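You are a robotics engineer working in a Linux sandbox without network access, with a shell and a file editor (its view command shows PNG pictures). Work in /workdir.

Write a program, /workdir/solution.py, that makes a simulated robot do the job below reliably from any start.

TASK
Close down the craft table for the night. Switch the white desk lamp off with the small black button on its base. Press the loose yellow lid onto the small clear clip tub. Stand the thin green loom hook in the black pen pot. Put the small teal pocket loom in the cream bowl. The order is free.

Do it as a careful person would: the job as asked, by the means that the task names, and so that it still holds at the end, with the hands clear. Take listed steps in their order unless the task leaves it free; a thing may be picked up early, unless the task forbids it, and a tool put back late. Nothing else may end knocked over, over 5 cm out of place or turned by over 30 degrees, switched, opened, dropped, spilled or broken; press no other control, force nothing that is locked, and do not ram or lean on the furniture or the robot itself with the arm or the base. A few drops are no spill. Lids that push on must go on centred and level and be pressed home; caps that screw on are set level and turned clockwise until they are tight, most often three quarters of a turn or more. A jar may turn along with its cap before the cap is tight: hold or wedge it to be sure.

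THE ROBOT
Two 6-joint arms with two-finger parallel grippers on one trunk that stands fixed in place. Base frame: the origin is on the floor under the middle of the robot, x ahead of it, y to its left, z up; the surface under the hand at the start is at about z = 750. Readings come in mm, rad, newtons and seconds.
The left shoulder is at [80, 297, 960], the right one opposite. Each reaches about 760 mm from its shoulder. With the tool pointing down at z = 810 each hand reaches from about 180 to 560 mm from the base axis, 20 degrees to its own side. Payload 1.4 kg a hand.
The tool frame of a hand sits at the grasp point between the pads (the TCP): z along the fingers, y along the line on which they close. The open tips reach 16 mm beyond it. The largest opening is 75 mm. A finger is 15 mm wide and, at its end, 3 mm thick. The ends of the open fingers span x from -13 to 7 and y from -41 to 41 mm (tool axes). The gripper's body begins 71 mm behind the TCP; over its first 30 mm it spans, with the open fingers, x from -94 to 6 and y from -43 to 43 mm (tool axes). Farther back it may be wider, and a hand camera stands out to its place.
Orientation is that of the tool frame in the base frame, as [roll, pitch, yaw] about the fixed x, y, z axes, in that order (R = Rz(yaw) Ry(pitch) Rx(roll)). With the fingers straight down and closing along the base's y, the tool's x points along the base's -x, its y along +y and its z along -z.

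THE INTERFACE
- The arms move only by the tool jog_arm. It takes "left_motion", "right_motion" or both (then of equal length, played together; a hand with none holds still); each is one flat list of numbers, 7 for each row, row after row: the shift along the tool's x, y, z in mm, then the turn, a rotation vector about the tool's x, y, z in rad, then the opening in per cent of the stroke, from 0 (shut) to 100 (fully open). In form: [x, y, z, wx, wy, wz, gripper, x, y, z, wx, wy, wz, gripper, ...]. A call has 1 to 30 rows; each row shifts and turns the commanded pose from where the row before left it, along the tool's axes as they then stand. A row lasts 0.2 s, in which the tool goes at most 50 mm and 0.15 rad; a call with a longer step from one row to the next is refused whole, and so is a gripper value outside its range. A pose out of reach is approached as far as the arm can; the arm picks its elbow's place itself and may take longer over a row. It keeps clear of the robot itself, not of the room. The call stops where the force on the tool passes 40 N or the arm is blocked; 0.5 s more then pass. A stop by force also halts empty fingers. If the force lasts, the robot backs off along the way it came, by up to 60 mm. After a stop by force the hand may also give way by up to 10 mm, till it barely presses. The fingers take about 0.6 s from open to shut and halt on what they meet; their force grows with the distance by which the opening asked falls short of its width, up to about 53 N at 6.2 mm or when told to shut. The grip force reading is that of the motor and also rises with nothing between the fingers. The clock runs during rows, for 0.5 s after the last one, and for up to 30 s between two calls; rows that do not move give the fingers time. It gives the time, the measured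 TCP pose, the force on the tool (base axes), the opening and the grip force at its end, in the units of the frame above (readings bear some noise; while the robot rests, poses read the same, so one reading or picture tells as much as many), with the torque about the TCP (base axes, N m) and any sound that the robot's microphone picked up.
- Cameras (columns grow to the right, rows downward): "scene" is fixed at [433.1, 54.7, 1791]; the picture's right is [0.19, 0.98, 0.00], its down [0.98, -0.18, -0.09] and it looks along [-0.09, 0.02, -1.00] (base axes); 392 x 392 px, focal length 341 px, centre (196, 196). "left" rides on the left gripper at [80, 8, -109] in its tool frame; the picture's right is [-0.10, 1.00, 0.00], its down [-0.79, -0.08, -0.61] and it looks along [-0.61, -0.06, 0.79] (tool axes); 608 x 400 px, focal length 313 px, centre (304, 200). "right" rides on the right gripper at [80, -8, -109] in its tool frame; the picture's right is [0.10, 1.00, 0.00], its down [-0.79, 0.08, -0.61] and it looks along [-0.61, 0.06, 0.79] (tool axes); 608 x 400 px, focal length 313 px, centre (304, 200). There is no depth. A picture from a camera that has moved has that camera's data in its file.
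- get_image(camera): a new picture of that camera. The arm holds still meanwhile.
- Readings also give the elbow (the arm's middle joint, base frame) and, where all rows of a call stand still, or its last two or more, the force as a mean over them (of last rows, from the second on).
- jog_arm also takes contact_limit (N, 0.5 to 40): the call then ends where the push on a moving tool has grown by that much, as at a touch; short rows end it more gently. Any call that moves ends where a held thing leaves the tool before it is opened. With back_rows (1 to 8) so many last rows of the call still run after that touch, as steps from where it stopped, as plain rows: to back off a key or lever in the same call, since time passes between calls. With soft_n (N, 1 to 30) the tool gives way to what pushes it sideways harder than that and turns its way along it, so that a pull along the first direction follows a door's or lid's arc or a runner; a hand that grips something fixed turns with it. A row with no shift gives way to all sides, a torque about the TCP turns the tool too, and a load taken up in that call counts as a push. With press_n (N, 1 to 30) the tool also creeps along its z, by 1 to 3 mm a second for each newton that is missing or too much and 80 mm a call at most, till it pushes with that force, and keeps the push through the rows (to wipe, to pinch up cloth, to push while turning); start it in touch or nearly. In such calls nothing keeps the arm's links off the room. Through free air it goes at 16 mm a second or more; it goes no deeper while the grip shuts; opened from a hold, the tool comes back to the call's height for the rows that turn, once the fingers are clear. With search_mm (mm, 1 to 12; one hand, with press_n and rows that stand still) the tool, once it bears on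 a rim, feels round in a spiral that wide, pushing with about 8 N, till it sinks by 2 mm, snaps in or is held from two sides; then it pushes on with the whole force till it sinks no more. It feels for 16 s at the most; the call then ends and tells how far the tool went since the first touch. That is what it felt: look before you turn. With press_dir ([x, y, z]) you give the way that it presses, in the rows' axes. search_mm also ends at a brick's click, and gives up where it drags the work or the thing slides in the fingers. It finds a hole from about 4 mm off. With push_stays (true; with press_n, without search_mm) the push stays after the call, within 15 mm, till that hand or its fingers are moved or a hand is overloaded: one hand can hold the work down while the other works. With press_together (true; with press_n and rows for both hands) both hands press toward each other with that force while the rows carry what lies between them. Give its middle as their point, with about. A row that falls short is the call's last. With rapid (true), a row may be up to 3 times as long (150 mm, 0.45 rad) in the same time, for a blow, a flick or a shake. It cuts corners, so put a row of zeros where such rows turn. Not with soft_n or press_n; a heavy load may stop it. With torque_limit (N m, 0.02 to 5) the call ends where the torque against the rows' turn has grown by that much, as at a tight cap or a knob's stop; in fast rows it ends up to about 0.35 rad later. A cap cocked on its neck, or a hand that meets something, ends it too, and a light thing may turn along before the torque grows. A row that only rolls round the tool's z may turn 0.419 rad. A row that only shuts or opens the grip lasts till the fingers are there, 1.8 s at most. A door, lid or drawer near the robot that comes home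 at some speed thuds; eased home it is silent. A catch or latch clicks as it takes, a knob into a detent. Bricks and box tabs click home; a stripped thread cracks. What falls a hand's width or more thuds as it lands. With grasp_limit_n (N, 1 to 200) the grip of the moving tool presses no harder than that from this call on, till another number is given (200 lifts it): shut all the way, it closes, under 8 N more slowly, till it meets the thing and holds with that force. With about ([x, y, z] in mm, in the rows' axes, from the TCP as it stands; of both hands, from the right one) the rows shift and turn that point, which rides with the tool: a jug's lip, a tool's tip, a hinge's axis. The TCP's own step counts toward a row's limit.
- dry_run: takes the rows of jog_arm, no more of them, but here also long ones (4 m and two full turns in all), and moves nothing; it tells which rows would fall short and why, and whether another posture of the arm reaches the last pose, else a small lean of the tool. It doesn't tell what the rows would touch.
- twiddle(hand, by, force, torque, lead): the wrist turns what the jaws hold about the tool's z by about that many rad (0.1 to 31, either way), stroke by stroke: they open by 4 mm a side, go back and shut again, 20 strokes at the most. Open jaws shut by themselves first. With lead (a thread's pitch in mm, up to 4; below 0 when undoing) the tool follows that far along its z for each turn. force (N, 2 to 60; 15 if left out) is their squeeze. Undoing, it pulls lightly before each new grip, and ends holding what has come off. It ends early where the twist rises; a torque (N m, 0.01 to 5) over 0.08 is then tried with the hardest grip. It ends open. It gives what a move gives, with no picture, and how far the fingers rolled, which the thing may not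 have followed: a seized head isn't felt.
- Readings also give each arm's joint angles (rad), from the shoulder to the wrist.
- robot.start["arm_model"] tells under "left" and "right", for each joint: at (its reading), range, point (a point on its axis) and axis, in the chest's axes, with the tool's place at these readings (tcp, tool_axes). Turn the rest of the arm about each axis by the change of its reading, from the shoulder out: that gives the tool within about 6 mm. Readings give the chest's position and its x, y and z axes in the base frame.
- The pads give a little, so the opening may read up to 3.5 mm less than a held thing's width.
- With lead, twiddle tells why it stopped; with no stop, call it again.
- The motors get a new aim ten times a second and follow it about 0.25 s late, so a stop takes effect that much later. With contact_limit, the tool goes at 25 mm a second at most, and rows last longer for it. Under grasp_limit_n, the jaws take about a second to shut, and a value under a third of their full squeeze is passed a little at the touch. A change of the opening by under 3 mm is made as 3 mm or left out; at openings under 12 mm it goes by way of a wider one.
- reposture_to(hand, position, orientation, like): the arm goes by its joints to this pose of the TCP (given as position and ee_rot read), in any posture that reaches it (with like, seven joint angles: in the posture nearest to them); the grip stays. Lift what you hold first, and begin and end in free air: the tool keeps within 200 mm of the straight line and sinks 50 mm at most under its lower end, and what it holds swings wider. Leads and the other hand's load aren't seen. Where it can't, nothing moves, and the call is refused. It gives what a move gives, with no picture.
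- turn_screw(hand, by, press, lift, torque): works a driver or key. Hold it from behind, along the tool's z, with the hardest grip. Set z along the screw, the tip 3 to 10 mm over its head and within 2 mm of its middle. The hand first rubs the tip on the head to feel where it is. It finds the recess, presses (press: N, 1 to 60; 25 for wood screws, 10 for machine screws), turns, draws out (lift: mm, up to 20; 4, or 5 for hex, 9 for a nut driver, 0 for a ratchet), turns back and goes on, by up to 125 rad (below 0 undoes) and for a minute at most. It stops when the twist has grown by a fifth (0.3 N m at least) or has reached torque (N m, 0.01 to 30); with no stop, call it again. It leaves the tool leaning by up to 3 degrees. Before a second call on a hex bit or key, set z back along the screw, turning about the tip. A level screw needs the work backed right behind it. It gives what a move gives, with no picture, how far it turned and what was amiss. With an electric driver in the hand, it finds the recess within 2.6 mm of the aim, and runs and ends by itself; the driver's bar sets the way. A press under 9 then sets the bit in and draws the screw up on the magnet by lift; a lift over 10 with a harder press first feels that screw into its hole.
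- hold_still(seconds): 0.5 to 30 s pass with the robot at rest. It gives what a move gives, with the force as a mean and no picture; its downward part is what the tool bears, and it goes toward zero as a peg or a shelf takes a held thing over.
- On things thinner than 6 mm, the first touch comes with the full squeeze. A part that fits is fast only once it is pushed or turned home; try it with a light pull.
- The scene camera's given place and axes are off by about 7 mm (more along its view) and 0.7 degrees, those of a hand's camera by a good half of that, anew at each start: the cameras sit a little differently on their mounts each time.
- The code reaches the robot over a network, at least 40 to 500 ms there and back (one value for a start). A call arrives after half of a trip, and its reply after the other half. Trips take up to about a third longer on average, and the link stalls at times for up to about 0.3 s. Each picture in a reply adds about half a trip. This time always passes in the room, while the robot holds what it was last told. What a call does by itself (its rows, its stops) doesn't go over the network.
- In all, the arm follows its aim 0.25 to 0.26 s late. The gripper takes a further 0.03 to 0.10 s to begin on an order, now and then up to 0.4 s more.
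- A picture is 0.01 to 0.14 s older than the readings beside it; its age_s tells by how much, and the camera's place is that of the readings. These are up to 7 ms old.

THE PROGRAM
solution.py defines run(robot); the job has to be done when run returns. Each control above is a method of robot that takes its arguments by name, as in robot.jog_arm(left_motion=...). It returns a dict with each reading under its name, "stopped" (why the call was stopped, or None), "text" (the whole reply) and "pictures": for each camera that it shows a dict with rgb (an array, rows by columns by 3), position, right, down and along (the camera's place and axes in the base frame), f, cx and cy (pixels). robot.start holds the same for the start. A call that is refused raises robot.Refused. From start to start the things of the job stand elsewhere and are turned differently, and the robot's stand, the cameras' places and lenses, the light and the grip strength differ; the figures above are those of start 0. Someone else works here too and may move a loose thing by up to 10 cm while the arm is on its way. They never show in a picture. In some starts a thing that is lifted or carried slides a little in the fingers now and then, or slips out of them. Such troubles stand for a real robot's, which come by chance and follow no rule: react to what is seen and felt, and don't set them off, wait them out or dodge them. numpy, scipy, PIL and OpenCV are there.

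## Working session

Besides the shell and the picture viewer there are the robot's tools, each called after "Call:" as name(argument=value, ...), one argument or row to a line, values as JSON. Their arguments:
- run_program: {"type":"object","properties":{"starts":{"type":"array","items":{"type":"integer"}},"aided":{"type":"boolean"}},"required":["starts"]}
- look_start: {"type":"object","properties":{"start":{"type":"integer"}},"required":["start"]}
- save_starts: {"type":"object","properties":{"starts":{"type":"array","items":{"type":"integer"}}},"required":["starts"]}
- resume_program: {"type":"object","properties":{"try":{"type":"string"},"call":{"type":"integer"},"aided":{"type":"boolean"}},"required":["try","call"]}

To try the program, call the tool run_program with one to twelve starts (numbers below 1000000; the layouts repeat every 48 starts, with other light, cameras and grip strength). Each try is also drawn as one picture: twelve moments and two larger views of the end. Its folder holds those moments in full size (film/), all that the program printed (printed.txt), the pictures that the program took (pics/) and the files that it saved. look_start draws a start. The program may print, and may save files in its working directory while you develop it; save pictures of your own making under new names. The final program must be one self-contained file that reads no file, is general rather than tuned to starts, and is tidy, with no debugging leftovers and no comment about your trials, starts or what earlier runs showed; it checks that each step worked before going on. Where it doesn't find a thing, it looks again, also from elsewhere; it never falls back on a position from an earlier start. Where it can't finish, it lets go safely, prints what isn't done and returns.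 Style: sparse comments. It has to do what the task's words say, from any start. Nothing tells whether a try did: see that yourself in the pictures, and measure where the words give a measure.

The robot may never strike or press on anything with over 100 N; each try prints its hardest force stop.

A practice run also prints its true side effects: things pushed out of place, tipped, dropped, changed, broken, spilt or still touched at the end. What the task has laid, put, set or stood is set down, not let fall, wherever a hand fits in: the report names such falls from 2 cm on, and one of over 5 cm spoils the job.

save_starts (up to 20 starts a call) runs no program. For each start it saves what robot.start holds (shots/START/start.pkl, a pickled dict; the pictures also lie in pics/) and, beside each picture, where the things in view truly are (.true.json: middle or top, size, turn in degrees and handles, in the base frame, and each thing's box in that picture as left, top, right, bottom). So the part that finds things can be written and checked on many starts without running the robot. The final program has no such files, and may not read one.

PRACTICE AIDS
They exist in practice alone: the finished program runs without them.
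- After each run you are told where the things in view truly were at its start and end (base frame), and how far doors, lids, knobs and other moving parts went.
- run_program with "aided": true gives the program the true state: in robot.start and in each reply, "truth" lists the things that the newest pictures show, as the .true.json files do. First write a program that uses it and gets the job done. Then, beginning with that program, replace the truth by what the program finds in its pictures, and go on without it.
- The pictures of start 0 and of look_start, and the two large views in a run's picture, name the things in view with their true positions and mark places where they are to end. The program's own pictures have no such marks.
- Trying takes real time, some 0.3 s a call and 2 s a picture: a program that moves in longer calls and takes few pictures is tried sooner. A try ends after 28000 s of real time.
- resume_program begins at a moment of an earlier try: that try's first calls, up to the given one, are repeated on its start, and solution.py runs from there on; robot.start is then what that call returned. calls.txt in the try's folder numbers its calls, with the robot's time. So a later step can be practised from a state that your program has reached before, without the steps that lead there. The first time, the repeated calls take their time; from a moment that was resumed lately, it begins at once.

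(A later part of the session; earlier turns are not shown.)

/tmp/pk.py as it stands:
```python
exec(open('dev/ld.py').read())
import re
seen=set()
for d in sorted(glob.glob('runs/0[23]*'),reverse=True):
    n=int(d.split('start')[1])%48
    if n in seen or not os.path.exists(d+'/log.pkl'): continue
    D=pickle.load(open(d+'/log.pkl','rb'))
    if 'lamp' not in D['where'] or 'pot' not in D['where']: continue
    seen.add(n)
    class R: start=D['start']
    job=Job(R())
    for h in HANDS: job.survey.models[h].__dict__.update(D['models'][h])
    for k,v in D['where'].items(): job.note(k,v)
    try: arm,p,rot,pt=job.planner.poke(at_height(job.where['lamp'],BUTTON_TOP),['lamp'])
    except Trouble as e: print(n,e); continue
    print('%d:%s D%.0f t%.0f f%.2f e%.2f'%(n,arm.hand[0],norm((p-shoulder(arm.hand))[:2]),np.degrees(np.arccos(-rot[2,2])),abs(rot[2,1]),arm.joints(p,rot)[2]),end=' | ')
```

```bash
cd /workdir && cat src/f_job.py
```

```text
# ---------------------------------------------------------------- the job

# Poses for a sweep over the table: distance from the shoulder, swing, tilt, lean and roll in degrees.
SWEEP = [(200, -5, -6, 0, 0), (250, -8, 8, 12, 35), (330, -5, 32, 0, -20), (370, -35, 35, -12, 0),
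         (330, -38, 12, 12, -35), (270, -42, -3, 0, 35), (290, -62, 3, -10, 0)]
FAR_SWEEP = [(400, -56, 24, -10, -30), (420, -47, 34, 12, 30), (410, -40, 22, 0, 0), (430, -30, 36, -8, -35),
             (410, -20, 24, 10, 30), (420, -2, 30, 0, 0)]
# Height and distance for a close look; radius and top as an obstacle.
THINGS = {"pot": (860, 250, 41, 897), "lamp": (765, 300, 86, 772), "bowl": (780, 270, 53, 788),
          "tub": (775, 200, 33, 782), "lid": (755, 220, 34, 761), "loom": (755, 220, 36, 774),
          "hook": (753, 310, 5, 757)}
SQUEEZE = {"lid": 26, "loom": 28, "hook": 200}


class Lookout:
    """Takes the pictures and keeps track of where the things are."""

    def __init__(self, robot):
        self.robot, self.survey = robot, Survey(robot.start)
        self.arms = {hand: Arm(robot, hand, self.survey.models[hand]) for hand in HANDS}
        self.room, self.where, self.hints = Room(self.arms), {}, {}
        self.overview, self.lit = [], None

    def stance(self, arm, radius, swing, tilt=0, lean=0, roll=0):
        swing, lean, roll = SIDE[arm.hand] * DEG * np.array([swing, lean, roll])
        p = at_height(shoulder(arm.hand) + radius * heading(swing), 985)
        return arm.joints(p, aim(swing, tilt * DEG) @ turn(0, lean) @ turn(2, roll))

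    def park(self, arm):
        goal = self.stance(arm, 200, 18)
        if norm(goal - arm.q) > 0.15:
            self.room.travel(arm, goal)

    def go(self, arm, q, opening=None):
        other = self.arms[OTHER[arm.hand]]
        if not len(other.load):
            self.park(other)
        self.room.travel(arm, q, opening)

    def shoot(self, arm):
        """A picture by a hand's camera, taken anew if the arm has not come to rest yet."""
        for _ in range(3):
            picture = self.robot.get_image(camera=arm.hand)["pictures"][arm.hand]
            if norm(log_rot(camera_pose(picture)[1].T @ forward(arm.hand, arm.q)[1] @ arm.model.mount[1])) < 0.4 * DEG:
                break
            arm.read(self.robot.hold_still(seconds=1.5))
        return picture

    def picture(self, arm, shot=None):
        view, other = View(shot or self.shoot(arm), arm.hand, arm.q, arm.sense), self.arms[OTHER[arm.hand]]
        view.place, view.axes = arm.model.camera(arm.q + arm.slack, arm.sense)
        for part in arm.outline():
            view.hide(part, 4)
        if len(other.load):
            return view
        view.hide_balls(other.balls(other.q))
        self.survey.add(view)
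        arm.slack = view.slack
        return view

    def sweep(self, arms, stances):
        views = []
        for arm, stance in itertools.product(arms, stances):
            q = self.stance(arm, *stance)
            if self.room.clearance(arm, q[None], ["arm"])[0] > 10:
                self.go(arm, q)
                views.append(self.picture(arm))
        return views

    def usable_arms(self):
        """While one arm holds something, the other is left where it is."""
        return [arm for arm in self.arms.values() if len(arm.load)] or list(self.arms.values())

    def park_both(self):
        for arm in self.arms.values():
            self.park(arm)

    def survey_scene(self):
        self.park_both()
        return View(self.robot.get_image(camera="scene")["pictures"]["scene"])

    def begin(self):
        arms, first = self.arms.values(), self.robot.start["pictures"]
        views = [self.picture(arm, first[arm.hand]) for arm in arms] + self.sweep(arms, SWEEP)
        # An arm that has seen little of the table has to look farther out.
        views += self.sweep([arm for arm in arms if sum(v.ties for v in views if v.hand == arm.hand) < 40], FAR_SWEEP)
        for hand in HANDS:
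            self.survey.find_fingers(hand)
        self.survey.retie()
        self.overview, self.lit = views, self.survey_scene()
        for kind in THINGS:
            shown = self.masked(views, kind)
            self.hints[kind] = hints(shown, kind)
            poses = (measure(shown, kind, near) for near in self.hints[kind][:3])
            rough = np.r_[self.hints[kind][0], 0] if self.hints[kind] and kind not in ("pot", "lamp", "hook") else None
            self.note(kind, next((pose for pose in poses if pose is not None), rough))
        # The tall things bar the way to the others as long as they may be anywhere.
        for kind in "pot", "lamp":
            if kind not in self.where:
                guarded(lambda: self.find(kind))

    def masked(self, views, kind):
        """Copies of the pictures in which the pot's pens and a held thing don't count."""
        views = [copy.copy(view) for view in views]
        for view in views:
            view.free = view.free.copy()
            arm = self.arms[view.hand]
            if kind in HUES and "pot" in self.where:
                pot = np.r_[circle(42, TABLE, 12), circle(50, PENCIL_TOP + 3, 12)] + at_height(self.where["pot"], 0)
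                if ((pot - view.place) @ view.axes[:, 2]).min() > 10:
                    view.hide(pot, 2)
            if len(arm.load):
                view.hide_balls(placed(arm.load, *arm.model.tool(view.q + view.slack, view.sense)))
        return views

    def note(self, kind, pose):
        if pose is None:
            return
        room, (_, _, radius, top) = self.room, THINGS[kind]
        self.where[kind], self.hints[kind] = pose, [middle(kind, pose), *self.hints.get(kind, [])[1:]]
        spots = [middle(kind, pose)]
        if kind == "hook":
            spots = pose[:2] + np.arange(0, HOOK_LENGTH + 1, 16)[:, None] * heading(pose[2])[:2]
        room.posts[kind] = np.array([[*spot, radius, top] for spot in spots])
        room.boxes.pop("any " + kind, None)
        if kind == "pot":
            room.parts[kind], room.balls["pencils"] = pen_balls(pose), pencil_balls(pose)
            room.posts["pot wall"] = np.array([[*pose[:2], 42, 850]])
        elif kind == "bowl":
            wall = np.r_[circle(50, 783, 40), circle(44, 772, 30)] + at_height(pose, 0)
            room.parts[kind] = np.c_[wall, np.full(len(wall), 4.0)]
        elif kind == "lamp":
            room.balls["shade"], room.posts["chest"] = lamp_balls(pose), chest_posts(pose)

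    def look(self, kind, near, apart=(), further=1.0):
        """A picture of a place, by the arm that holds something or else by the one that sees it best."""
        def dislike(rays):
            slope = np.arccos(-rays[:, 2]) - 0.3 * bool(apart)
            return slope ** 2 + sum(3 * np.maximum(0, 0.55 - norm(rays - unit(target - view.place))) for view in apart)

        target = at_height(near, THINGS[kind][0])
        own = ["arm", kind, *["pot wall", "pencils"] * (kind == "pot")]
        away = further * THINGS[kind][1]
        options = [(*self.room.vantage(arm, target, away, own, dislike), arm) for arm in self.usable_arms()]
        _, q, arm = min(options, key=lambda option: option[0] + norm(target - shoulder(option[2].hand)) / 1000)
        if q is None:
            return []
        self.go(arm, q, None if len(arm.load) else STROKE)
        return [self.picture(arm)]

    def inspect(self, kind, near):
        views = self.look(kind, near) if kind == "pot" else []
        for _ in range(2):
            views += self.look(kind, near, views)
            pose = measure(self.masked(views, kind), kind, near) if views else None
            if pose is not None:
                self.hints[kind] = []
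                self.note(kind, pose)
                return True
        return False

    def find(self, kind):
        """Fix a thing's place from close by. Where it is not there, search around it and then the whole table."""
        last = self.hints[kind][:1]
        for search in range(3):
            if search == 1 and last:
                if kind == "pot":
                    self.room.posts[kind] = np.array([[*last[0], 150, PENCIL_TOP]])
                spots = last[0] + circle(60, 0, 4)[:, :2]
                views = [view for spot in spots for view in self.look(kind, spot, further=1.3)]
                self.hints[kind] = hints(self.masked(views, kind), kind, around(last[0], 200)) if views else []
            elif search:
                self.hints[kind] = hints(self.masked(self.sweep(self.usable_arms(), SWEEP + FAR_SWEEP), kind), kind)
            if any(self.inspect(kind, near) for near in self.hints[kind][:3]):
                return
        raise Trouble(f"the {kind} was not found")

    def free_spots(self, kind):
        """Middles of bare parts of the table with room for a thing, the nearest first."""
        box = np.array([170, -420, 640, 480])
        bare = np.any([view.grain(box)[1] for view in self.overview], axis=0)
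        bare &= table_top(self.lit, box, [pose[:2] for pose in self.where.values()])
        bare = cv2.morphologyEx(bare.astype(np.uint8), cv2.MORPH_CLOSE, np.ones((21, 21), np.uint8))
        for x, y, radius, _ in np.concatenate([posts for name, posts in self.room.posts.items() if name != kind]):
            cv2.circle(bare, (int(x - box[0]), int(y - box[1])), int(radius) + 10, 0, -1)
        room = cv2.distanceTransform(np.pad(bare, 1), cv2.DIST_L2, 3)[1:-1:35, 1:-1:35]
        spots = np.argwhere(room > (72 if kind == "hook" else 52))[:, ::-1] * 35 + box[:2]
        spots = spots[np.argsort(norm(spots - [380, 0]) + norm(spots - self.where[kind][:2]) / 2)][:24]
        return np.c_[spots, np.full(len(spots), TABLE)]


class Job(Lookout):
    """The four steps, and the checks of their results."""

    def __init__(self, robot):
        super().__init__(robot)
        self.planner = Planner(self.room, self.where)
        self.held, self.snapped = None, False

    def reach(self, arm, p, rot, opening=None):
        q = arm.joints(p, rot)
        if not in_range(q):
            raise Trouble("a pose is out of reach")
        self.go(arm, q, opening)

    def rise(self, arm, height):
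        """Lift the tool, letting it turn where the arm is nearly straight or at a joint's end."""
        p, rot = arm.pose()
        if arm.q[2] < 0.7:
            arm.swing_up(height, 10)
        else:
            arm.shift(p + height * UP, rot if in_range(arm.joints(p + height * UP, rot), 0.02) else None, 14)

    def check_grip(self, arm, hold):
        if not max(hold.width - 4.5, 2) < arm.opening < hold.width + 4:
            raise Trouble(f"the {hold.kind} is not in the fingers as it should be")

    def pick(self, arm, hold, choice):
        kind, before = hold.kind, self.where[hold.kind]
        p, rot = hold.tool(*(part[choice] for part in lying(hold, before)[:2]))
        self.reach(arm, p + 12 * UP - 55 * rot[:, 2], rot, hold.opening)
        pose = measure(self.masked([self.picture(arm)], kind), kind, before, before)
        if pose is None:
            raise Trouble(f"the {kind} is not where it was")
        twist = {"lid": 0, "loom": wrap(2 * (pose[2] - before[2])) / 2, "hook": wrap(pose[2] - before[2])}[kind]
        self.note(kind, pose)
        if norm(pose[:2] - before[:2]) > 12 or abs(twist) > 8 * DEG:
            raise Trouble(f"the {kind} has been moved")
        origin = [part[choice] for part in lying(hold, np.r_[pose[:2], before[2] + twist])[:2]]
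        p, rot = hold.tool(*origin)
        arm.shift(p + 15 * UP, rot)
        arm.settle(p + 15 * UP, rot, 1.5)
        arm.shift(p + 3 * UP, rot, 6)
        if arm.lower(p, rot) > 3:
            raise Trouble(f"the fingers did not get down beside the {kind}")
        arm.set_grip(0, grasp_limit_n=SQUEEZE[kind])
        self.check_grip(arm, hold)
        hold.shut_at(arm.pose()[0], *origin)
        self.held, arm.load = (arm, hold, *origin), hold.load()
        del self.room.posts[kind]
        if kind != "hook":
            hold.first_sight = self.sight_hold(arm, hold, self.picture(arm))
        self.rise(arm, 42)
        self.check_grip(arm, hold)

    def let_go(self, arm, hold):
        arm.set_grip(hold.width + 12)
        self.held, arm.load = None, EMPTY
        self.rise(arm, 55)

    def set_down(self, arm, hold, p, axes):
        """Lay a held thing on the table."""
        pose = np.r_[p[:2], bearing(axes[:, 0])]
        hold.slide(np.zeros(3), np.zeros(3))
        p, rot = hold.tool(p, axes)
        self.reach(arm, p + 42 * UP, rot)
        arm.shift(p + 12 * UP, rot, 10)
        arm.lower(p, rot)
        self.let_go(arm, hold)
        self.note(hold.kind, pose)

    def fetch(self, kind):
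        """Pick a thing up so that it can be put in its place, moving it on the table first if need be."""
        for moves in range(3):
            self.find(kind)
            arm, hold, choice, stop = self.planner.fetch(kind, self.free_spots(kind) if moves < 2 else None)
            self.pick(arm, hold, choice)
            if stop is None:
                break
            self.set_down(arm, hold, *stop)
        return arm, hold

    def sight_hold(self, arm, hold, view):
        """Shift and twist by which the lid or the loom seems to be off the pose in which it was picked up."""
        p, rot = hold.as_picked
        origin, axes = arm.point(-p @ rot), arm.pose()[1] @ rot.T
        shift, twist = find_slide(view, hold.kind, origin, axes, rot[:, 1])
        outline = view.project(origin + (SHAPES[hold.kind] @ exp_rot(twist).T + shift) @ axes.T)
        rims = (rim_points(view, patch) for patch in coloured(view, hold.kind))
        if not any(len(rim) > 20 and np.percentile(np.abs(beyond(rim, outline)), 60) < 4 for rim in rims):
            raise Trouble(f"the {hold.kind} sits badly in the fingers")
        return np.array([shift, twist])

    def see_hold(self, arm, hold, view):
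        """Correct the hold where the lid or the loom has slid between the fingers; tell by how much."""
        self.check_grip(arm, hold)
        before, slide = hold.p, self.sight_hold(arm, hold, view) - hold.first_sight
        hold.slide(*slide * (norm(slide) > [2.4, 3.5 * DEG]).any())
        arm.load = hold.load()
        return norm(hold.p - before)

    def home_pose(self, arm, hold, like=None):
        cost, p, rot = self.planner.at_home(arm, hold, like, reserve=0.0)
        if cost == np.inf:
            raise Trouble(f"the {hold.kind} cannot be brought to its place as it is held")
        return p, rot

    def bring(self, arm, hold):
        """Carry the lid or the loom to where one picture shows both it and its place; give the tool's goal."""
        home = Planner.HOME[hold.kind]
        for _ in range(3):
            p, rot = self.home_pose(arm, hold)
            spots = p - np.array([[50, 0, 36], [42, 0, 75], [28, 0, 110], [0, 0, 100]])[int(home == "bowl"):] @ rot.T
            spots[:, 2] = np.maximum(spots[:, 2], p[2] + 36)
            q = arm.joints(spots, rot)
            clear = self.room.clearance(arm, q, ["arm"]) > 10
            self.reach(arm, spots[clear][shaky(q[clear]).argmin()] if clear.any() else p + 45 * UP, rot)
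            view, before = self.picture(arm), self.where[home]
            self.see_hold(arm, hold, view)
            pose = measure(self.masked([view], home), home, before)
            self.note(home, pose)
            if pose is None:
                self.find(home)
            elif norm(pose[:2] - before[:2]) < 10:
                return self.home_pose(arm, hold, rot)
        raise Trouble(f"the {home} cannot be made out")

    def seat_lid(self, arm, hold, p, rot):
        """Press the lid on: lightly while it may rest on the tub's rim, and harder once it has slid off that."""
        arm.shift(p + 11 * UP, rot, 5)
        arm.settle(p + 11 * UP, rot, 0.8)
        arm.lower(p - 4 * UP, rot)
        self.check_grip(arm, hold)
        for highest, forces in (9, (5, 9, 14)), (3.2, (14, 19, 24, 29)):
            if -3 < arm.pose()[0][2] - p[2] < highest and arm.press(-hold.p @ hold.rot, forces, "snap", LID_SEAT - 12):
                return True
        return False

    def close_tub(self):
        self.find("tub")
        arm, hold = self.fetch("lid")
        for outward in -0.5, -2.2, 1.2, -0.5:
            p, rot = self.bring(arm, hold)
            arm.shift(p + 22 * UP, rot, 12)
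            if self.see_hold(arm, hold, self.picture(arm)) > 1:
                p, rot = self.home_pose(arm, hold, rot)
            self.snapped = self.seat_lid(arm, hold, p + outward * unit(at_height(p - shoulder(arm.hand), 0)), rot)
            if self.snapped:
                return self.let_go(arm, hold)
            self.rise(arm, 30)
        raise Trouble("the lid did not snap on")

    def tub_is_closed(self):
        if not self.snapped:
            return False
        views = self.look("tub", self.where["tub"])
        pose = consensus([seen for view in views for seen in spot_flat(view, "lid", LID_SEAT)], np.pi)
        self.snapped = pose is not None
        self.note("tub", pose)
        return self.snapped

    def stow_loom(self):
        self.find("bowl")
        arm, hold = self.fetch("loom")
        p, rot = self.bring(arm, hold)
        arm.shift(p + 40 * UP, rot)
        arm.shift(p + 10 * UP, rot, 8)
        if arm.lower(p - 2 * UP, rot) > 14:
            raise Trouble("the loom did not get down into the bowl")
        self.let_go(arm, hold)

    def loom_is_stowed(self):
        views = self.look("bowl", self.where["bowl"])
        bowl = measure(views, "bowl", self.where["bowl"]) if views else None
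        for patch in coloured(views[0], "loom") if bowl is not None else []:
            spots = views[0].on_plane(np.argwhere(patch)[:, ::-1], BOWL_FLOOR + 8)
            if len(spots) > 300 and np.percentile(norm(spots[:, :2] - bowl[:2]), 98) < 52:
                return True
        return False

    def check_hook(self, arm, hold):
        """Let the other hand's camera see how the hook hangs; tell whether the pot is still below it."""
        other, (p, rot) = self.arms[OTHER[arm.hand]], arm.pose()
        _, q = self.room.vantage(other, at_height(self.where["pot"], 960), 380, ["pot", "pencils", "arm"],
                                 lambda rays: 3 * (1 - np.abs(rays @ rot[:, 1])))
        if q is None:
            return True
        self.room.travel(other, q, STROKE)
        view = self.picture(other)
        self.park(other)
        axes = rot @ hold.as_picked[1].T
        pinch = np.array([hold.along, 0, HOOK_RADIUS])
        at = p + axes @ (pinch - hold.as_picked[0])
        for ends, _ in rods(view, p, rot[:, 1]):
            way = unit(ends[norm(ends - at).argmax()] - ends[norm(ends - at).argmin()]) @ axes
            if norm(ends - at).min() < 30 and abs(way[1]) < 0.2:
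                twist = np.array([0, -np.arctan2(way[2], way[0]), 0])
                twist *= norm(twist) > 2.5 * DEG
                hold.slide(pinch - exp_rot(twist) @ pinch, twist)
                arm.load = hold.load()
        marks = np.c_[self.where["pot"][2:].reshape(3, 2), [MARKER_TOP - 3, PENCIL_TOP - 4, PENCIL_TOP - 4]]
        red = sample(cv2.dilate(reddish(view), np.ones((9, 9), np.uint8)), view.project(marks)) > 0.6
        return (red | ~view.sees(marks)).sum() >= 2

    def stand_hook(self):
        self.find("pot")
        arm, hold = self.fetch("hook")
        for _ in range(3):
            p, rot = self.home_pose(arm, hold)
            self.reach(arm, p + 180 * UP if in_range(arm.joints(p + 180 * UP, rot)) else p + 145 * UP, rot)
            self.check_grip(arm, hold)
            if self.check_hook(arm, hold):
                break
            self.find("pot")
        p, rot = self.home_pose(arm, hold, rot)
        arm.shift(p + 145 * UP, rot)
        arm.settle(p + 145 * UP, rot, 1.8)
        self.check_grip(arm, hold)
        arm.shift(p + 12 * UP, rot, 10)
        if arm.lower(p, rot) > 25:
            raise Trouble("the hook did not get down into the pot")
        self.let_go(arm, hold)

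    def hook_is_in_pot(self):
        pot, views = self.where["pot"], []
        for _ in range(3):
            views += self.look("pot", pot, views)
            for view in self.masked(views[-1:], "pot"):
                view.hide_balls(pencil_balls(pot, POT_FLOOR) + [0, 0, 0, 1])
                inside = np.r_[circle(36, 845, 16), circle(52, 885, 16)] + at_height(pot, 0)
                pixels = np.argwhere(hued(view, "hook") > 110)[:, ::-1]
                if len(pixels) and (beyond(pixels, view.project(inside)) < 0).sum() > 25:
                    return True
        return False

    def leave_button(self, arm, point):
        """Lift the fingertip well clear, rolling it off the button if it clings, so as not to drag the lamp."""
        low = arm.point(point)[2]
        arm.swing_up(28, 6)
        if arm.point(point)[2] < low + 9:
            p, rot = arm.pose()
            rot = rot @ turn(2, -0.45 * np.arctan2(rot[2, 1], -rot[2, 0]))
            arm.shift(arm.eased(p, rot), rot, 12)
        for _ in range(2):
            if arm.point(point)[2] < BUTTON_TOP + 16:
                arm.swing_up(28, 6)

    def switch_off(self):
        self.find("lamp")
        arm, p, rot, point = self.planner.poke(at_height(self.where["lamp"], BUTTON_TOP), ["lamp"])
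        hover = p + 45 * UP - 55 * rot[:, 2]
        self.reach(arm, hover, rot, 0)
        button = measure_button(self.picture(arm), self.where["lamp"])
        if button is None:
            raise Trouble("the lamp's button cannot be made out")
        # The soft wrist draws the fingertip back a little as it presses with its edge.
        outward = unit(at_height(rot[:, 2], 0))
        p = p + at_height(button - self.where["lamp"], 0) + np.interp(abs(rot[2, 1]), (0.7, 0.9), (2.3, 0.5)) * outward
        goal = p = arm.eased(p, rot)
        for _ in range(3):
            arm.shift(arm.eased(goal + 15 * UP + 3.5 * outward, rot), rot, 12)
            arm.lower(goal + 1.5 * UP, None)
            if norm((arm.pose()[0] - p)[:2]) < 4:
                arm.press(point, 0.3 * 1.3 ** np.arange(14), "click", BUTTON_TOP - 7)
            goal = arm.eased(goal - 0.6 * at_height(arm.pose()[0] - p, 0), rot)
            self.leave_button(arm, point)
            arm.shift(hover, rot, 12)
            if arm.heard:
                break

    def lamp_is_off(self):
        """Whether the pool of light on the table has gone since the start."""
        view, pose = self.survey_scene(), self.where.get("lamp")
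        if pose is None:
            return False
        ratio = (blur(view.rgb.mean(axis=2), 2) + 5) / (blur(self.lit.rgb.mean(axis=2), 2) + 5)
        pool = np.concatenate([circle(radius, TABLE) for radius in (40, 80, 120, 160)]) + [-180, 100, 0]
        pool = at_height(middle("lamp", pose), 0) + pool @ turn(2, pose[2]).T
        seen = sample(ratio, view.project(pool))[view.sees(pool)]
        return len(seen) > 0 and np.percentile(seen, 25) < 0.85 * np.percentile(ratio, 75)

    def put_back(self):
        """Lay a held thing where it lay before; if it has slipped out, note where to look for it."""
        arm, hold, *origin = self.held
        self.rise(arm, 150 if hold.kind == "hook" and 860 < arm.pose()[0][2] < 1020 else 40)
        if arm.opening > 2:
            self.set_down(arm, hold, *origin)
        else:
            self.hints[hold.kind] = [arm.pose()[0][:2], *self.hints[hold.kind]]
            self.held, arm.load = None, EMPTY

    def put_down_here(self):
        """Feel down to whatever is below a held thing, and leave it there."""
        arm, hold, *_ = self.held
        p, rot = arm.pose()
        heights = [np.inf, p[2]]
        while heights[-1] < heights[-2] - 20:
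            arm.lower(at_height(p, TABLE + hold.p[2]), rot)
            heights.append(arm.pose()[0][2])
        self.hints[hold.kind] = [p[:2]]
        self.let_go(arm, hold)

    def draw_back(self):
        for arm in self.arms.values():
            if arm.pose()[0][2] < 810:
                arm.set_grip(arm.opening + 10 * (arm.opening > 2))
                self.rise(arm, 55)

    def recover(self):
        """Free the hands after a step went wrong."""
        for way in self.put_back, self.put_back, self.put_back, self.put_down_here:
            if self.held:
                guarded(way)
        if not self.held:
            guarded(self.draw_back)

    def attempt(self, step, check):
        if self.held:
            return False
        if guarded(step) is False:
            self.recover()
        return guarded(check)


def guarded(action):
    """An action's result, or False if it goes wrong."""
    try:
        return action()
    except (Trouble, ArithmeticError, LookupError, TypeError, ValueError, cv2.error) as trouble:
        print(f"Setback: {trouble}.")
        return False


def insist(action, times=3):
    """Try an action until it goes through; tell whether it did."""
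    return any(guarded(action) is not False for _ in range(times))


def run(robot):
    job = Job(robot)
    steps = {"the lamp is not off": (job.switch_off, job.lamp_is_off),
             "the lid is not on the tub": (job.close_tub, job.tub_is_closed),
             "the loom is not in the bowl": (job.stow_loom, job.loom_is_stowed),
             "the hook is not in the pot": (job.stand_hook, job.hook_is_in_pot)}
    if insist(job.begin):
        for _ in range(2):
            for name, (step, check) in list(steps.items()):
                if any(job.attempt(step, check) for _ in range(3)):
                    del steps[name]
    insist(job.park_both)
    print("Not done: " + "; ".join(steps) if steps else "All done.")
```

```bash
cd /workdir && cat src/d_see.py; cat dev/wrap.py
```

```text
# ---------------------------------------------------------------- finding things

HUES = {"lid": (19, 36), "loom": (74, 96), "hook": (46, 68)}
TINTS = {"lid": [0.5, 0.5, -1], "loom": [-1, 0.5, 0.5]}
# Round things: radius and height of the bright line at the rim, and how well it must show.
RIMS = {"tub": (28.4, 779.0, 0.33), "bowl": (50.7, 786.0, 0.42), "lamp": (82.0, 765.0, 0.2)}
TABLE_BOX = np.array([100.0, -640, 960, 600])
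HOOK_LENGTH, HOOK_RADIUS = 128.0, 3.3
BUTTON_TOP, BUTTON_OUT = 775.0, 53.5
POT_FLOOR, MARKER_TOP, PENCIL_TOP, PENCILS_APART = 754.0, 889.0, 925.0, 86.0


def circle(radius, z, count=48):
    angles = np.linspace(0, 2 * np.pi, count, endpoint=False)
    return np.c_[radius * np.cos(angles), radius * np.sin(angles), np.full(count, z)]


SHAPES = {"lid": np.r_[circle(31.8, 0.9), circle(32.1, 7.7), circle(31.3, 8.8)],
          "loom": np.concatenate([circle(r, z, 12) + [x, y, 0] for x in (-26.4, 26.4) for y in (-12.5, 12.5)
                                  for r, z in ((4.2, 2.5), (4.2, 5.9), (3.0, 7.4))]),
          "button": np.r_[circle(7.3, -4.8, 20), circle(7.3, -0.7, 20), circle(6.5, 0, 20)]}


def hued(view, kind, leeway=0):
    """Saturation wherever the picture has a thing's hue."""
    hue, saturation, value = cv2.split(cv2.cvtColor(cv2.GaussianBlur(view.rgb, (0, 0), 0.6), cv2.COLOR_RGB2HSV))
    low, high = HUES[kind]
    return saturation * ((hue >= low - leeway) & (hue <= high + leeway) & (value > 25) & (view.free > 0))


def reddish(view):
    r, g, b = np.moveaxis(blur(view.rgb, 0.6), 2, 0)
    return np.clip(10 * (r - g - 1.5 * np.abs(g - b)) / (r + 15) - 0.5, 0, 1)


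def darkish(view):
    gray = view.rgb.mean(axis=2)
    return np.clip(1.6 - 2 * gray / np.median(gray[view.free > 0]), 0, 1)


def gaudy(view):
    return np.ptp(view.rgb, axis=2) > 0.3 * view.rgb.max(axis=2) + 8


def coloured(view, kind):
    """Masks of the patches that have a thing's colour, with their sheen and glare, largest first."""
    saturation, green = hued(view, kind), view.rgb[..., 1]
    _, labels, stats, _ = cv2.connectedComponentsWithStats((saturation > 50).astype(np.uint8))
    for label in 1 + np.argsort(-stats[1:, 4])[:5]:
        patch = labels == label
        level = np.percentile(saturation[patch], 70)
        if stats[label, 4] >= 30 and level > 68:
            patch &= saturation > 0.5 * level
            corners = cv2.convexHull(np.argwhere(patch)[:, ::-1].astype(np.int32))
            hull = cv2.fillConvexPoly(np.zeros_like(view.free), corners, 1) & view.free
            near = cv2.dilate(hull, np.ones((13, 13), np.uint8)) > 0
            sheen = near & (hued(view, kind, 6) > max(0.33 * level, 50)) & (green > 1.15 * np.median(green[patch]))
            yield patch | sheen | (hull > 0) & (green > 235)


def table_top(view, box, places):
    """Where a top view has the colour that prevails between these places on the table."""
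    soft = blur(view.rgb, 1.0)
    colour = soft / (soft.sum(axis=2, keepdims=True) + 30)
    between = [at_height(a + t * (b - a), TABLE) for a, b in itertools.combinations(places, 2) for t in (0.3, 0.5, 0.7)]
    usual = np.median(sample(colour, view.project(np.array(between))), axis=0)
    apart, valid, _ = view.from_above(norm(colour - usual), box, 1.0)
    return valid & (apart < 0.04)


def uncut(view, width):
    return cv2.erode(view.free, np.ones((width, width), np.uint8), borderValue=0, borderType=cv2.BORDER_CONSTANT) > 0


def rim_points(view, patch):
    """The patch's outline, less the parts where something cuts it off."""
    hull = cv2.convexHull(np.argwhere(patch)[:, ::-1].astype(np.int32))
    outline = max(cv2.findContours(patch.astype(np.uint8), cv2.RETR_EXTERNAL, cv2.CHAIN_APPROX_NONE)[0], key=len)[:, 0]
    outline = outline[uncut(view, 5)[outline[:, 1], outline[:, 0]]].astype(float)
    return outline[beyond(outline, hull[:, 0].astype(float)) > -2.5] if len(hull) > 2 else outline[:0]


def beyond(pixels, corners):
    """How far each pixel lies outside the convex hull of corners."""
    hull = corners[cv2.convexHull(corners.astype(np.float32), returnPoints=False)[:, 0]]
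    normals = unit((np.roll(hull, -1, axis=0) - hull) @ [[0, -1], [1, 0]] + 1e-12)
    return (pixels @ normals.T - (hull * normals).sum(axis=1)).max(axis=1)


def fit_outline(view, patch, shape, guess, spread):
    """The parameters at which the solid shape(parameters) looks like the patch, with a weight; or None."""
    points = rim_points(view, patch)
    if len(points) < 20:
        return None

    def misfit(x):
        return np.r_[beyond(points, view.project(shape(guess + x[1:] * spread))) - 0.2 * x[0], x]

    fit = least_squares(misfit, np.zeros(len(guess) + 1), loss="soft_l1", f_scale=0.7, max_nfev=30)
    found = guess + fit.x[1:] * spread
    hull = cv2.convexHull(np.round(np.clip(view.project(shape(found)), -3000, 3000)).astype(np.int32))
    seen = cv2.fillConvexPoly(np.zeros_like(view.free), hull, 1) & view.free > 0
    area = max(cv2.contourArea(hull), 1)
    share, overlap = seen.sum() / area, (seen & patch).sum() / (seen | patch).sum()
    error = np.percentile(np.abs(fit.fun[:len(points)]), 70)
    good = overlap > 0.7 and share > 0.3 and error < 0.6 + 0.012 * np.sqrt(area) and abs(fit.x[0]) < 8
    return (found, min(share, 1) ** 3 * area) if good else None


def find_slide(view, kind, p, rot, closing):
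    """Shift and twist, in its own axes, that lay the outline of a pinched thing best on the edge of its colour."""
    def seen(points, x):
        return view.project(p + (points @ exp_rot(-x[..., 3:] * closing) + x[..., None, :3] @ ways) @ rot.T)

    colour, best = blur(view.rgb @ TINTS[kind], 0.6), np.zeros(4)
    ways, spread = np.array([np.cross(closing, UP), UP, closing]), [8, 8, 8, 0.2 if kind == "lid" else 0.04]
    for step, count, play in (1.3, 7, [0]), (0.6, 2, [-0.5, 0, 0.5]), (0.3, 2, [-0.5, 0, 0.5]):
        hull = cv2.convexHull(seen(SHAPES[kind], best).astype(np.float32), returnPoints=False)[:, 0]
        corners = SHAPES[kind][np.r_[hull, hull[0]]]
        sides = np.diff(seen(corners, best), axis=0)
        way = np.r_[0, np.cumsum(norm(sides))]
        marks = np.linspace(0, way[-1], 100, endpoint=False)
        points = np.stack([np.interp(marks, way, column) for column in corners.T], axis=1)
        outward = unit(sides[np.searchsorted(way, marks, "right") - 1] @ [[0, -1], [1, 0]])
        span, reach = np.arange(-count, count + 1), max(1.8 * step, 1.5)
        x = best + step * grid(span, span, play, 0.03 * span).T
        inside, outside = sample(colour, seen(points, x) + np.multiply.outer([[0.4 - reach], [0.4 + reach]], outward))
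        contrast = np.maximum(inside - outside, 0) / (np.abs(inside) + np.abs(outside) + 120)
        best = x[(contrast.mean(axis=1) - 0.004 * norm(x / spread) ** 2).argmax()]
    return best[:3] @ ways, best[3] * closing


def spot_flat(view, kind, z=TABLE):
    """Sightings (x, y, heading, weight) of the lid or the loom lying at height z."""
    for patch in coloured(view, kind):
        spots = view.on_plane(np.argwhere(patch)[:, ::-1], z + 6)[:, :2]
        (x, y), (a, b), angle = cv2.minAreaRect(spots.astype(np.float32))
        if not 25 < max(a, b) < 110 or min(a, b) < 15:
            continue
        angle = angle * DEG + (a < b) * np.pi / 2
        fits = [fit_outline(view, patch, lambda p: SHAPES[kind] @ turn(2, p[2]).T + [p[0], p[1], z],
                            np.array([x, y, angle + extra]), np.array([30, 30, 1.0 * (kind == "loom")]))
                for extra in ([0, np.pi / 2] if kind == "loom" and max(a, b) < 58 else [0])]
        yield from ([*fit[0], fit[1]] for fit in fits if fit)


def rods(view, origin, normal):
    """Green rods as they would lie in a plane: their two ends, the thick one first, and which are cut off."""
    clear, chroma = uncut(view, 7), np.ptp(view.rgb, axis=2) / (view.rgb.max(axis=2) + 10.0)
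    for patch in coloured(view, "hook"):
        rays = view.rays(np.argwhere(patch)[:, ::-1])
        if np.abs(unit(rays) @ normal).min() < 0.25:
            continue
        points = view.place + rays * ((origin - view.place) @ normal / (rays @ normal))[:, None]
        weight = chroma[patch] * norm(points - view.place) ** 2
        middle = np.average(points, axis=0, weights=weight)
        axes = np.linalg.svd((points - middle) * np.sqrt(weight)[:, None], full_matrices=False)[2]
        along, across = axes[:2] @ (points - middle).T
        low, high = along.min(), along.max()
        if 35 < high - low < HOOK_LENGTH + 12 and 0.9 < across.std() < 4.5:
            fifth = (high - low) / 5
            order = [0, 1] if weight[along < low + fifth].sum() > weight[along > high - fifth].sum() else [1, 0]
            cut = np.array([not clear[patch][end].all() for end in (along < low + 4, along > high - 4)])
            yield (middle + np.outer([low, high], axes[0]))[order], cut[order]


def spot_hook(view, near=None):
    """Sightings (x, y, heading, weight) of the hook's butt; its last known pose helps where only a part shows."""
    for ends, cut in rods(view, (TABLE + HOOK_RADIUS) * UP, UP):
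        length = norm(ends[1] - ends[0])
        if cut.any() or length < HOOK_LENGTH - 28:
            if near is None:
                continue
            if (ends[1] - ends[0]) @ heading(near[2]) < 0:
                ends, cut = ends[::-1], cut[::-1]
            way, known = unit(ends[1] - ends[0]), at_height(near, ends[0, 2])
            if cut[0] or norm(ends[0] - known) > 10:
                ends[0] += way * min((known - ends[0]) @ way, 0)
            if norm(ends[0] - known) > 10 or way @ heading(near[2]) < 0.98:
                continue
        yield [*ends[0, :2], bearing(ends[1] - ends[0]), (length * view.f / norm(ends[0] - view.place)) ** 2]


def consensus(sightings, period):
    """The mean of the best attested group of sightings, as (x, y, heading)."""
    if not sightings:
        return None
    sightings = np.array(sightings)
    close = cdist(sightings[:, :2], sightings[:, :2]) < 12
    group = sightings[close[(close @ sightings[:, 3] ** 0.25).argmax()]]
    mean = np.sum(group[:, 3] * np.exp(2j * np.pi * group[:, 2] / period))
    return np.r_[np.average(group[:, :2], axis=0, weights=group[:, 3]), np.angle(mean) * period / (2 * np.pi)]


def correlate(image, kernel):
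    return cv2.filter2D(image.astype(np.float32), -1, kernel.astype(np.float32), borderType=cv2.BORDER_CONSTANT)


def mean_map(views, feature, box, step, z):
    """Top view of a feature of the pictures, averaged over those that see each place."""
    total, weight = 0, 0
    for view in views:
        flat, valid, depth = view.from_above(feature(view).astype(np.float32), box, step, z)
        valid &= depth < 600
        total, weight = total + flat * valid, weight + valid
    return total / (weight + 0.3)


def ring_map(views, kind, box, step):
    """For each place in the box, how well a bright ring of the thing's size shows around it (1 at best)."""
    radius, z, _ = RIMS[kind]
    span = np.arange(-int(radius / step) - 4, int(radius / step) + 5)
    x, y = np.meshgrid(span, span)
    band = np.exp(-0.5 * ((np.hypot(x, y) - radius / step) / 0.8) ** 2)
    band, double = band / band.sum(), 2 * np.arctan2(y, x)
    total, weight = 0, 0
    for view in views:
        width = np.clip((view.place[2] - z) / view.f * 1.1, 0.7 * step, 3)
        flat, valid, depth = view.from_above(np.log(blur(view.rgb.mean(axis=2), 0.5) + 15), box, step, z)
        flat = blur(flat, width / step)
        xx, xy, yy = (cv2.Sobel(flat, -1, i, 2 - i) * (width / step) ** 2 / 4 for i in (2, 1, 0))
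        valid = cv2.erode((valid & (depth < 620)).astype(np.uint8), np.ones((5, 5), np.uint8))
        strength = valid / (np.sqrt(xx ** 2 + 2 * xy ** 2 + yy ** 2) + 0.004)
        score = -(correlate(0.25 * (xx + yy) * strength, band)
                  + correlate(0.75 * (xx - yy) * strength, band * np.cos(double))
                  + correlate(1.5 * xy * strength, band * np.sin(double)))
        trust = (300 / np.maximum(depth, 150)) ** 2
        total, weight = total + trust * score, weight + trust * correlate(valid, band)
    rings = total / (weight + 0.35)
    if kind == "tub":
        rings *= np.clip(1 - 2 * blur(mean_map(views, gaudy, box, step, z), 10 / step), 0, 1)
    return rings


def peaks(image, box, step, count, apart):
    """The highest tops of a top view, as (x, y, height)."""
    rest, found = image[1:-1, 1:-1].copy(), []
    for _ in range(count):
        j, i = np.array(np.unravel_index(rest.argmax(), rest.shape)) + 1
        shift = np.clip([vertex(*image[j, i - 1:i + 2]), vertex(*image[j - 1:j + 2, i])], -1, 1)
        found.append(np.r_[box[:2] + step * (shift + [i, j]), image[j, i]])
        cv2.circle(rest, (int(i - 1), int(j - 1)), int(apart / step), -9, -1)
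    return found


def around(p, reach):
    return np.r_[p[:2] - reach, p[:2] + reach]


def measure_ring(views, kind, near):
    box, step = around(near, RIMS[kind][0] + 40), RIMS[kind][0] / 56
    x, y, score = peaks(ring_map(views, kind, box, step), box, step, 1, 5)[0]
    return np.array([x, y, 0.0]) if score > RIMS[kind][2] else None


def measure_pot(views, near):
    """The pot's middle, the red cap of its marker and the erasers of its two pencils, as x, y in a row."""
    box = around(near, 85)
    cap = peaks(blur(mean_map(views, reddish, box, 1, MARKER_TOP - 2), 5), box, 1, 1, 5)[0]
    tips = peaks(blur(mean_map(views, reddish, box, 1, PENCIL_TOP - 4), 2.5), box, 1, 12, 10)
    score, a, b = max(((a[2] * b[2] * np.exp(-((norm(a[:2] - b[:2]) - PENCILS_APART) / 14) ** 2
                                              - ((norm((a + b)[:2] / 2 - cap[:2]) - 16) / 12) ** 2), a, b)
                       for a, b in itertools.combinations(tips, 2)), key=lambda pair: pair[0])
    return np.r_[(a + b)[:2] / 2, cap[:2], a[:2], b[:2]] if cap[2] > 0.5 and score > 0.15 else None


def dark_spot(view):
    gray = blur(view.rgb.mean(axis=2), 0.6)
    return np.clip(2 - 3 * gray / (cv2.morphologyEx(gray, cv2.MORPH_CLOSE, np.ones((45, 45), np.uint8)) + 1), 0, 1)


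def measure_lamp(views, near):
    """The button's place and the heading from it to the middle of the lamp's base."""
    base = measure_ring(views, "lamp", near)
    if base is None:
        return None
    box = around(base, 70)
    spots = blur(mean_map(views, dark_spot, box, 1, BUTTON_TOP - 2), 4)
    spots = spots - blur(spots, 10)
    spots[np.abs(np.hypot(*(np.indices(spots.shape) - 70)) - BUTTON_OUT) > 9] = 0
    button = peaks(spots, box, 1, 1, 5)[0]
    return np.r_[button[:2], bearing(base - button)] if button[2] > 0.15 else None


def measure_button(view, near):
    def shape(x):
        return SHAPES["button"] * [1, 1, x[2]] + [x[0], x[1], BUTTON_TOP]

    dark = (dark_spot(view) > 0.5) & (view.free > 0)
    _, labels, stats, centres = cv2.connectedComponentsWithStats(dark.astype(np.uint8))
    spots = view.on_plane(centres, BUTTON_TOP - 2)[:, :2]
    for label in np.flatnonzero((norm(spots - near[:2]) < 25) & (stats[:, 4] > 40) & (stats[:, 4] < 2500)):
        fit = fit_outline(view, labels == label, shape, np.r_[spots[label], 1], np.array([20, 20, 0.4]))
        if fit:
            return np.r_[fit[0][:2], near[2]]
    return None


def measure(views, kind, near, known=None):
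    """A thing's pose from pictures of the place near, or None."""
    if kind == "hook":
        return consensus([seen for view in views for seen in spot_hook(view, known)], 2 * np.pi)
    if kind in HUES:
        return consensus([seen for view in views for seen in spot_flat(view, kind)], np.pi)
    if kind == "pot":
        return measure_pot(views, near)
    return measure_lamp(views, near) if kind == "lamp" else measure_ring(views, kind, near)


def middle(kind, pose):
    return pose[:2] + {"hook": HOOK_LENGTH / 2, "lamp": BUTTON_OUT}.get(kind, 0) * heading(pose[2])[:2]


def hints(views, kind, box=TABLE_BOX):
    """Places where a thing may be, the likeliest first."""
    step, first = 1.5, []
    if kind in HUES:
        pose = measure(views, kind, None)
        first = [] if pose is None else [middle(kind, pose)]
        image, least = blur(mean_map(views, lambda view: hued(view, kind) > 80, box, step, TABLE + 6), 12), 0.03
    elif kind == "pot":
        caps, walls = mean_map(views, reddish, box, step, MARKER_TOP - 2), mean_map(views, darkish, box, step, 800)
        image, least = blur(caps, 3) * blur(walls, 10), 0.15
    else:
        image, least = ring_map(views, kind, box, step), 0.45 * RIMS[kind][2]
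    return first + [top[:2] for top in peaks(image, box, step, 3, 50) if top[2] > least]


# ---- development wrapper
import pickle, time, traceback, functools
np.set_printoptions(precision=1, suppress=True, linewidth=220)
LOGF = open("log.txt", "w"); DEPTH = [0]; JOB = []; EXTRA = []; MOVES = []; NCALL = [0]
def log(*a): print(" " * DEPTH[0] + " ".join(str(x) for x in a), file=LOGF, flush=True)
def brief(x):
    if isinstance(x, Arm): return x.hand
    if isinstance(x, Hold): return "Hold(%s %s tilt %.0f)" % (x.kind, x.p, np.degrees(np.arccos(-x.rot[2, 2])))
    if isinstance(x, View): return "view"
    if isinstance(x, np.ndarray):
        if x.shape == (3, 3): return "R(z=%s)" % np.array2string(x[:, 2], precision=2)
        return np.array2string(x, precision=2) if x.size <= 8 else "arr%s" % (x.shape,)
    if isinstance(x, (list, tuple)): return "[" + ", ".join(brief(y) for y in x[:5]) + "]"
    if isinstance(x, float): return "%.2f" % x
    return "fn" if callable(x) else str(x)
def traced(f):
    @functools.wraps(f)
    def g(*a, **k):
        log("%s(%s) #%d" % (f.__name__, ", ".join(brief(x) for x in a if not isinstance(x, (Lookout, Planner))), NCALL[0])); DEPTH[0] += 1; t = time.time()
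        try: r = f(*a, **k)
        except Trouble as e: log("TROUBLE", e); raise
        finally: DEPTH[0] -= 1
        if a and "fit" in getattr(a[0], "__dict__", {}): log(" FIT", brief(a[0].__dict__.pop("fit")))
        if r is not None: log(" =>", brief(r), "%.1fs" % (time.time() - t))
        return r
    return g
for cls in Lookout, Job:
    for n, f in list(vars(cls).items()):
        if callable(f) and not n.startswith("_") and n not in ("stance", "park", "go", "picture", "shoot", "masked", "check_grip", "reach", "rise", "note", "free_spots", "attempt", "glow", "home_pose"): setattr(cls, n, traced(f))
for n in "lower", "press", "settle", "set_grip": setattr(Arm, n, traced(getattr(Arm, n)))
for n in "fetch", "poke": setattr(Planner, n, traced(getattr(Planner, n)))
measure = traced(measure); measure_button = traced(measure_button); hints = traced(hints)
_picture = Lookout.picture
def picture(self, arm, shot=None):
    v = _picture(self, arm, shot); v.tool = arm.pose(); v.load = arm.load; v.opening = arm.opening; v.call = NCALL[0]; EXTRA.append(v)
    tr = getattr(self.robot, "last", {}).get("truth")
    if tr: v.truth = tr
    log("pic", len(EXTRA) - 1, arm.hand, "ties", v.ties, "slack", np.degrees(v.slack) * 10); return v
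Lookout.picture = picture
_send = Arm.send
def send(self, orders, **o):
    q0 = self.q; ok = _send(self, orders, **o); r = self.reply
    MOVES.append((self.hand, q0, self.q, self.order, inverse(self.hand, *CMD[self.hand]), self.drag, len(orders), len(self.load), self.pose()[0][2]))
    extra = [l for l in r["text"].split("\n") if l and not l.startswith(("left_", "right_", "time_s", "chest")) and "joints allow" not in l and "stops so far" not in l]
    log("mv#%d %s t%.0f" % (NCALL[0], self.hand[0], r["time_s"]), self.pose()[0], "F", np.array(r[self.hand + "_force"]), "o%.1f g%.0f" % (self.opening, r[self.hand + "_grip_force"]), "lag", np.round(np.nan_to_num(1e3 * (inverse(self.hand, *CMD[self.hand]) - self.q))).astype(int), *([">>", r["stopped"], extra] if extra or r["stopped"] else []))
    return ok
Arm.send = send
_init = Job.__init__
def init(self, robot): _init(self, robot); JOB.append(self)
Job.__init__ = init
CMD = {}
def posed(r, h): return np.array(r[h + "_position"]), Rotation.from_euler("xyz", r[h + "_ee_rot"]).as_matrix()
class Counted:
    def __init__(self, robot): CMD.update({h: posed(robot.start, h) for h in HANDS}); self.robot, self.start = robot, robot.start; self.Refused = robot.Refused
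    last = {}
    def __getattr__(self, n):
        f = getattr(self.robot, n)
        def g(*a, **k):
            NCALL[0] += 1; r = self.last = f(*a, **k)
            if n == "hold_still": log("TROUBLE-RETAKE")
            for h in HANDS:
                if h + "_motion" in k:
                    p, R = CMD[h]
                    for row in np.reshape(k[h + "_motion"], (-1, 7)): p, R = p + R @ row[:3], R @ exp_rot(row[3:6])
                    CMD[h] = (p, R) if not (r["stopped"] or "out of reach" in r["text"]) else posed(r, h)
            return r
        return g
_run = run
def run(robot):
    try: _run(Counted(robot))
    except Exception: log(traceback.format_exc()); print(traceback.format_exc()[-700:])
    finally:
        j = JOB[0]
        pickle.dump(dict(moves=MOVES, start=robot.start, ties=j.survey.ties, views=[v.__dict__ for v in EXTRA], where=j.where, models={h: m.__dict__ for h, m in j.survey.models.items()}), open("log.pkl", "wb"))
_see = Job.see_hold
def see_hold(self, arm, hold, view):
    r = _see(self, arm, hold, view); tr = {t["name"]: np.array(t.get("centre", [0, 0, 0])) for t in getattr(view, "truth", [])}
    if hold.kind == "lid" and "lid" in tr and "clip tub" in tr:
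        here, axes = arm.pose(); out = unit(at_height(here - shoulder(arm.hand), 0)); B = np.array([out, np.cross(UP, out), UP])
        lid = here + axes @ (-hold.p @ hold.rot) + [0, 0, 4.75]; tub = at_height(self.where["tub"], 765)
        t3 = measure(self.masked([view], "tub"), "tub", self.where["tub"])
        log("CENT z%.0f" % here[2], "err", B @ (tr["lid"] - tr["clip tub"] - lid + tub), "lid", B @ (tr["lid"] - lid), "tub", B @ (tr["clip tub"] - tub), "now", t3 is not None and B[:2, :2] @ (t3[:2] - tub[:2]))
    return r
Job.see_hold = see_hold
_sight = Job.sight_hold
def sight_hold(self, arm, hold, view):
    r = _sight(self, arm, hold, view); log("SIGHT", hold.kind, "t%.0f" % np.degrees(np.arccos(-hold.as_picked[1][2, 2])), "%.1f,%.1f,%.1f r%.1f" % (*r[0], np.degrees(r[1] @ hold.as_picked[1][:, 1]))); return r
Job.sight_hold = sight_hold
```

```bash
cd /workdir && grep -n -B14 -A3 "TROUBLE the lid sits" runs/066_start81/log.txt | cut -c1-220 | head -60; grep -n -B14 -A3 "TROUBLE the lid sits" runs/066_start129/log.txt | cut -c1-220 | head -40; cat dev/pk.py; cat dev/slide7.py
```

```text
205-   pic 23 left ties 6 slack [ 0.1  0.5 -0.1 -0.6  0.2  0.6]
206-   measure([view], lid, [554.84  73.4    0.82], [554.84  73.4    0.82]) #87
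207-    => [553.1   73.85  -0.68] 0.0s
208-   mv#88 l t197 [548.3  76.7 780.8] F [-3.3  1.6  2.1] o74.9 g0 lag [ 4  6 -4  6  4  4]
209-   settle(left, [548.26  76.44 781.49], R(z=[ 0.64 -0.34 -0.68]), 1.50) #88
210-   mv#89 l t198 [548.3  76.6 770.6] F [0.1 0.1 2.8] o74.9 g0 lag [ 4  9  7 -7 -3  6]
211-   lower(left, [548.26  76.44 766.49], R(z=[ 0.64 -0.34 -0.68])) #89
212-    mv#90 l t200 [549.1  75.9 769.3] F [-1.1  0.6  2. ] o74.9 g0 lag [ 4  8  1 -4  6  7]
213-    mv#91 l t201 [547.3  76.4 765.6] F [-0.4  0.5  2.6] o74.9 g0 lag [ 2  6  6 -1  2  5]
214-    => -0.93 1.5s
215-   set_grip(left, 0) #91
216-    mv#92 l t202 [547.4  77.2 766. ] F [-3.   1.3  0.9] o65.3 g22 lag [ 3  8  5 -1  1  5]
217-   pic 24 left ties 2 slack [-0.2  0.  -0.1 -0.1  1.  -0.1]
218-   sight_hold(left, Hold(lid [-6.6  0.  16. ] tilt 47), view) #93
219:    TROUBLE the lid sits badly in the fingers
220:   TROUBLE the lid sits badly in the fingers
221:  TROUBLE the lid sits badly in the fingers
222: TROUBLE the lid sits badly in the fingers
223-recover() #93
224- put_back() #93
225-  mv#94 l t205 [547.5  78.4 804.7] F [ 0.  -0.1 -3.5] o65.3 g22 lag [  0 -22  -5   7  -1   3]
207-   pic 23 left ties 5 slack [ 0.   0.1 -0.4 -0.3 -0.2 -0.1]
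208-   measure([view], lid, [556.77  71.56  -0.4 ], [556.77  71.56  -0.4 ]) #89
209-    => [554.78  71.93  -0.31] 0.0s
210-   mv#90 l t205 [550.3  73.1 782.3] F [-4.9  2.9  2.5] o75.0 g0 lag [ -5   9  -5  -5 -10  -5]
211-   settle(left, [549.71  74.07 781.49], R(z=[ 0.67 -0.29 -0.68]), 1.50) #90
212-   mv#91 l t207 [547.9  74.2 768.2] F [-4.2  1.7  4.9] o75.0 g0 lag [ -5   8   7 -14   1   2]
213-   lower(left, [549.71  74.07 766.49], R(z=[ 0.67 -0.29 -0.68])) #91
214-    mv#92 l t208 [549.7  73.4 767.3] F [ 0.  -0.9  0.7] o75.0 g0 lag [ -5  11   5 -12   2   3]
215-    mv#93 l t210 [549.8  73.4 766.6] F [-2.1  1.5  2.3] o75.0 g0 lag [-5 12 -3  1  5  3]
216-    => 0.15 1.6s
217-   set_grip(left, 0) #93
218-    mv#94 l t211 [549.9  73.5 766.7] F [-2.9  0.1  1.1] o65.1 g23 lag [-5 12 -4  2  5  3]
219-   pic 24 left ties 3 slack [ 0.4 -0.3  0.2  0.6 -0.2 -0.8]
220-   sight_hold(left, Hold(lid [-5.1  0.  16.7] tilt 47), view) #95
221:    TROUBLE the lid sits badly in the fingers
222:   TROUBLE the lid sits badly in the fingers
223:  TROUBLE the lid sits badly in the fingers
224: TROUBLE the lid sits badly in the fingers
225-recover() #95
226- put_back() #95
227-  mv#96 l t215 [548.5  74.4 804.8] F [-1.1  0.7 -3.3] o65.1 g23 lag [ -4 -16 -12  10   4   2]
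import sys,cv2,glob
sys.path.insert(0,'/workdir/dev');from mont import mont
ims=[]
for spec in sys.argv[1:]:
    run,ns=spec.split(':')
    for n in ns.split(','):
        f=glob.glob('/workdir/runs/%s/pics/%03d_*.png'%(run,int(n)))[0]; im=cv2.resize(cv2.imread(f),(456,300),interpolation=cv2.INTER_AREA)
        cv2.putText(im,run[-2:]+':'+n,(3,16),0,.6,(0,0,255),2); ims.append(im)
cv2.imwrite('/workdir/dev/m.png',mont(ims,4))
import sys,pickle,numpy as np
sys.path.insert(0,'/workdir/dev');from mont import mont
exec(open('/workdir/solution.py').read())
ims=[]; want=[('lid','037_start105',25),('lid','036_start57',26),('lid','055_start114',24),('loom','056_start122',27),('loom','035_start64',31),('loom','037_start127',53)]
for kind,run,k in want:
    d=[d for d in pickle.load(open('/tmp/%sviews.pkl'%kind,'rb')) if (d['run'],d['k'])==(run,k)][0]
    v=View.__new__(View); v.__dict__.update(d); M,o=d['M'],d['o']; s,w=find_slide(v,kind,o,M,M[1].round())
    px=v.project(SHAPES[kind]@M.T+o); c=px.mean(0).astype(int); x0,y0=c[0]-100,max(c[1]-85,0)
    im=cv2.resize(v.rgb[y0:y0+170,x0:x0+200,::-1].copy(),None,fx=2.2,fy=2.2,interpolation=cv2.INTER_CUBIC)
    for q,col in (px,(0,0,255)),(v.project((SHAPES[kind]@exp_rot(w).T+s)@M.T+o),(255,0,0)):
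        cv2.polylines(im,[cv2.convexHull(((q-[x0,y0]+.5)*2.2).astype(np.int32))],True,col,1)
    cv2.putText(im,run,(3,16),0,.6,(0,255,0),2); ims.append(im)
cv2.imwrite('/workdir/dev/m.png',mont(ims,3))
```

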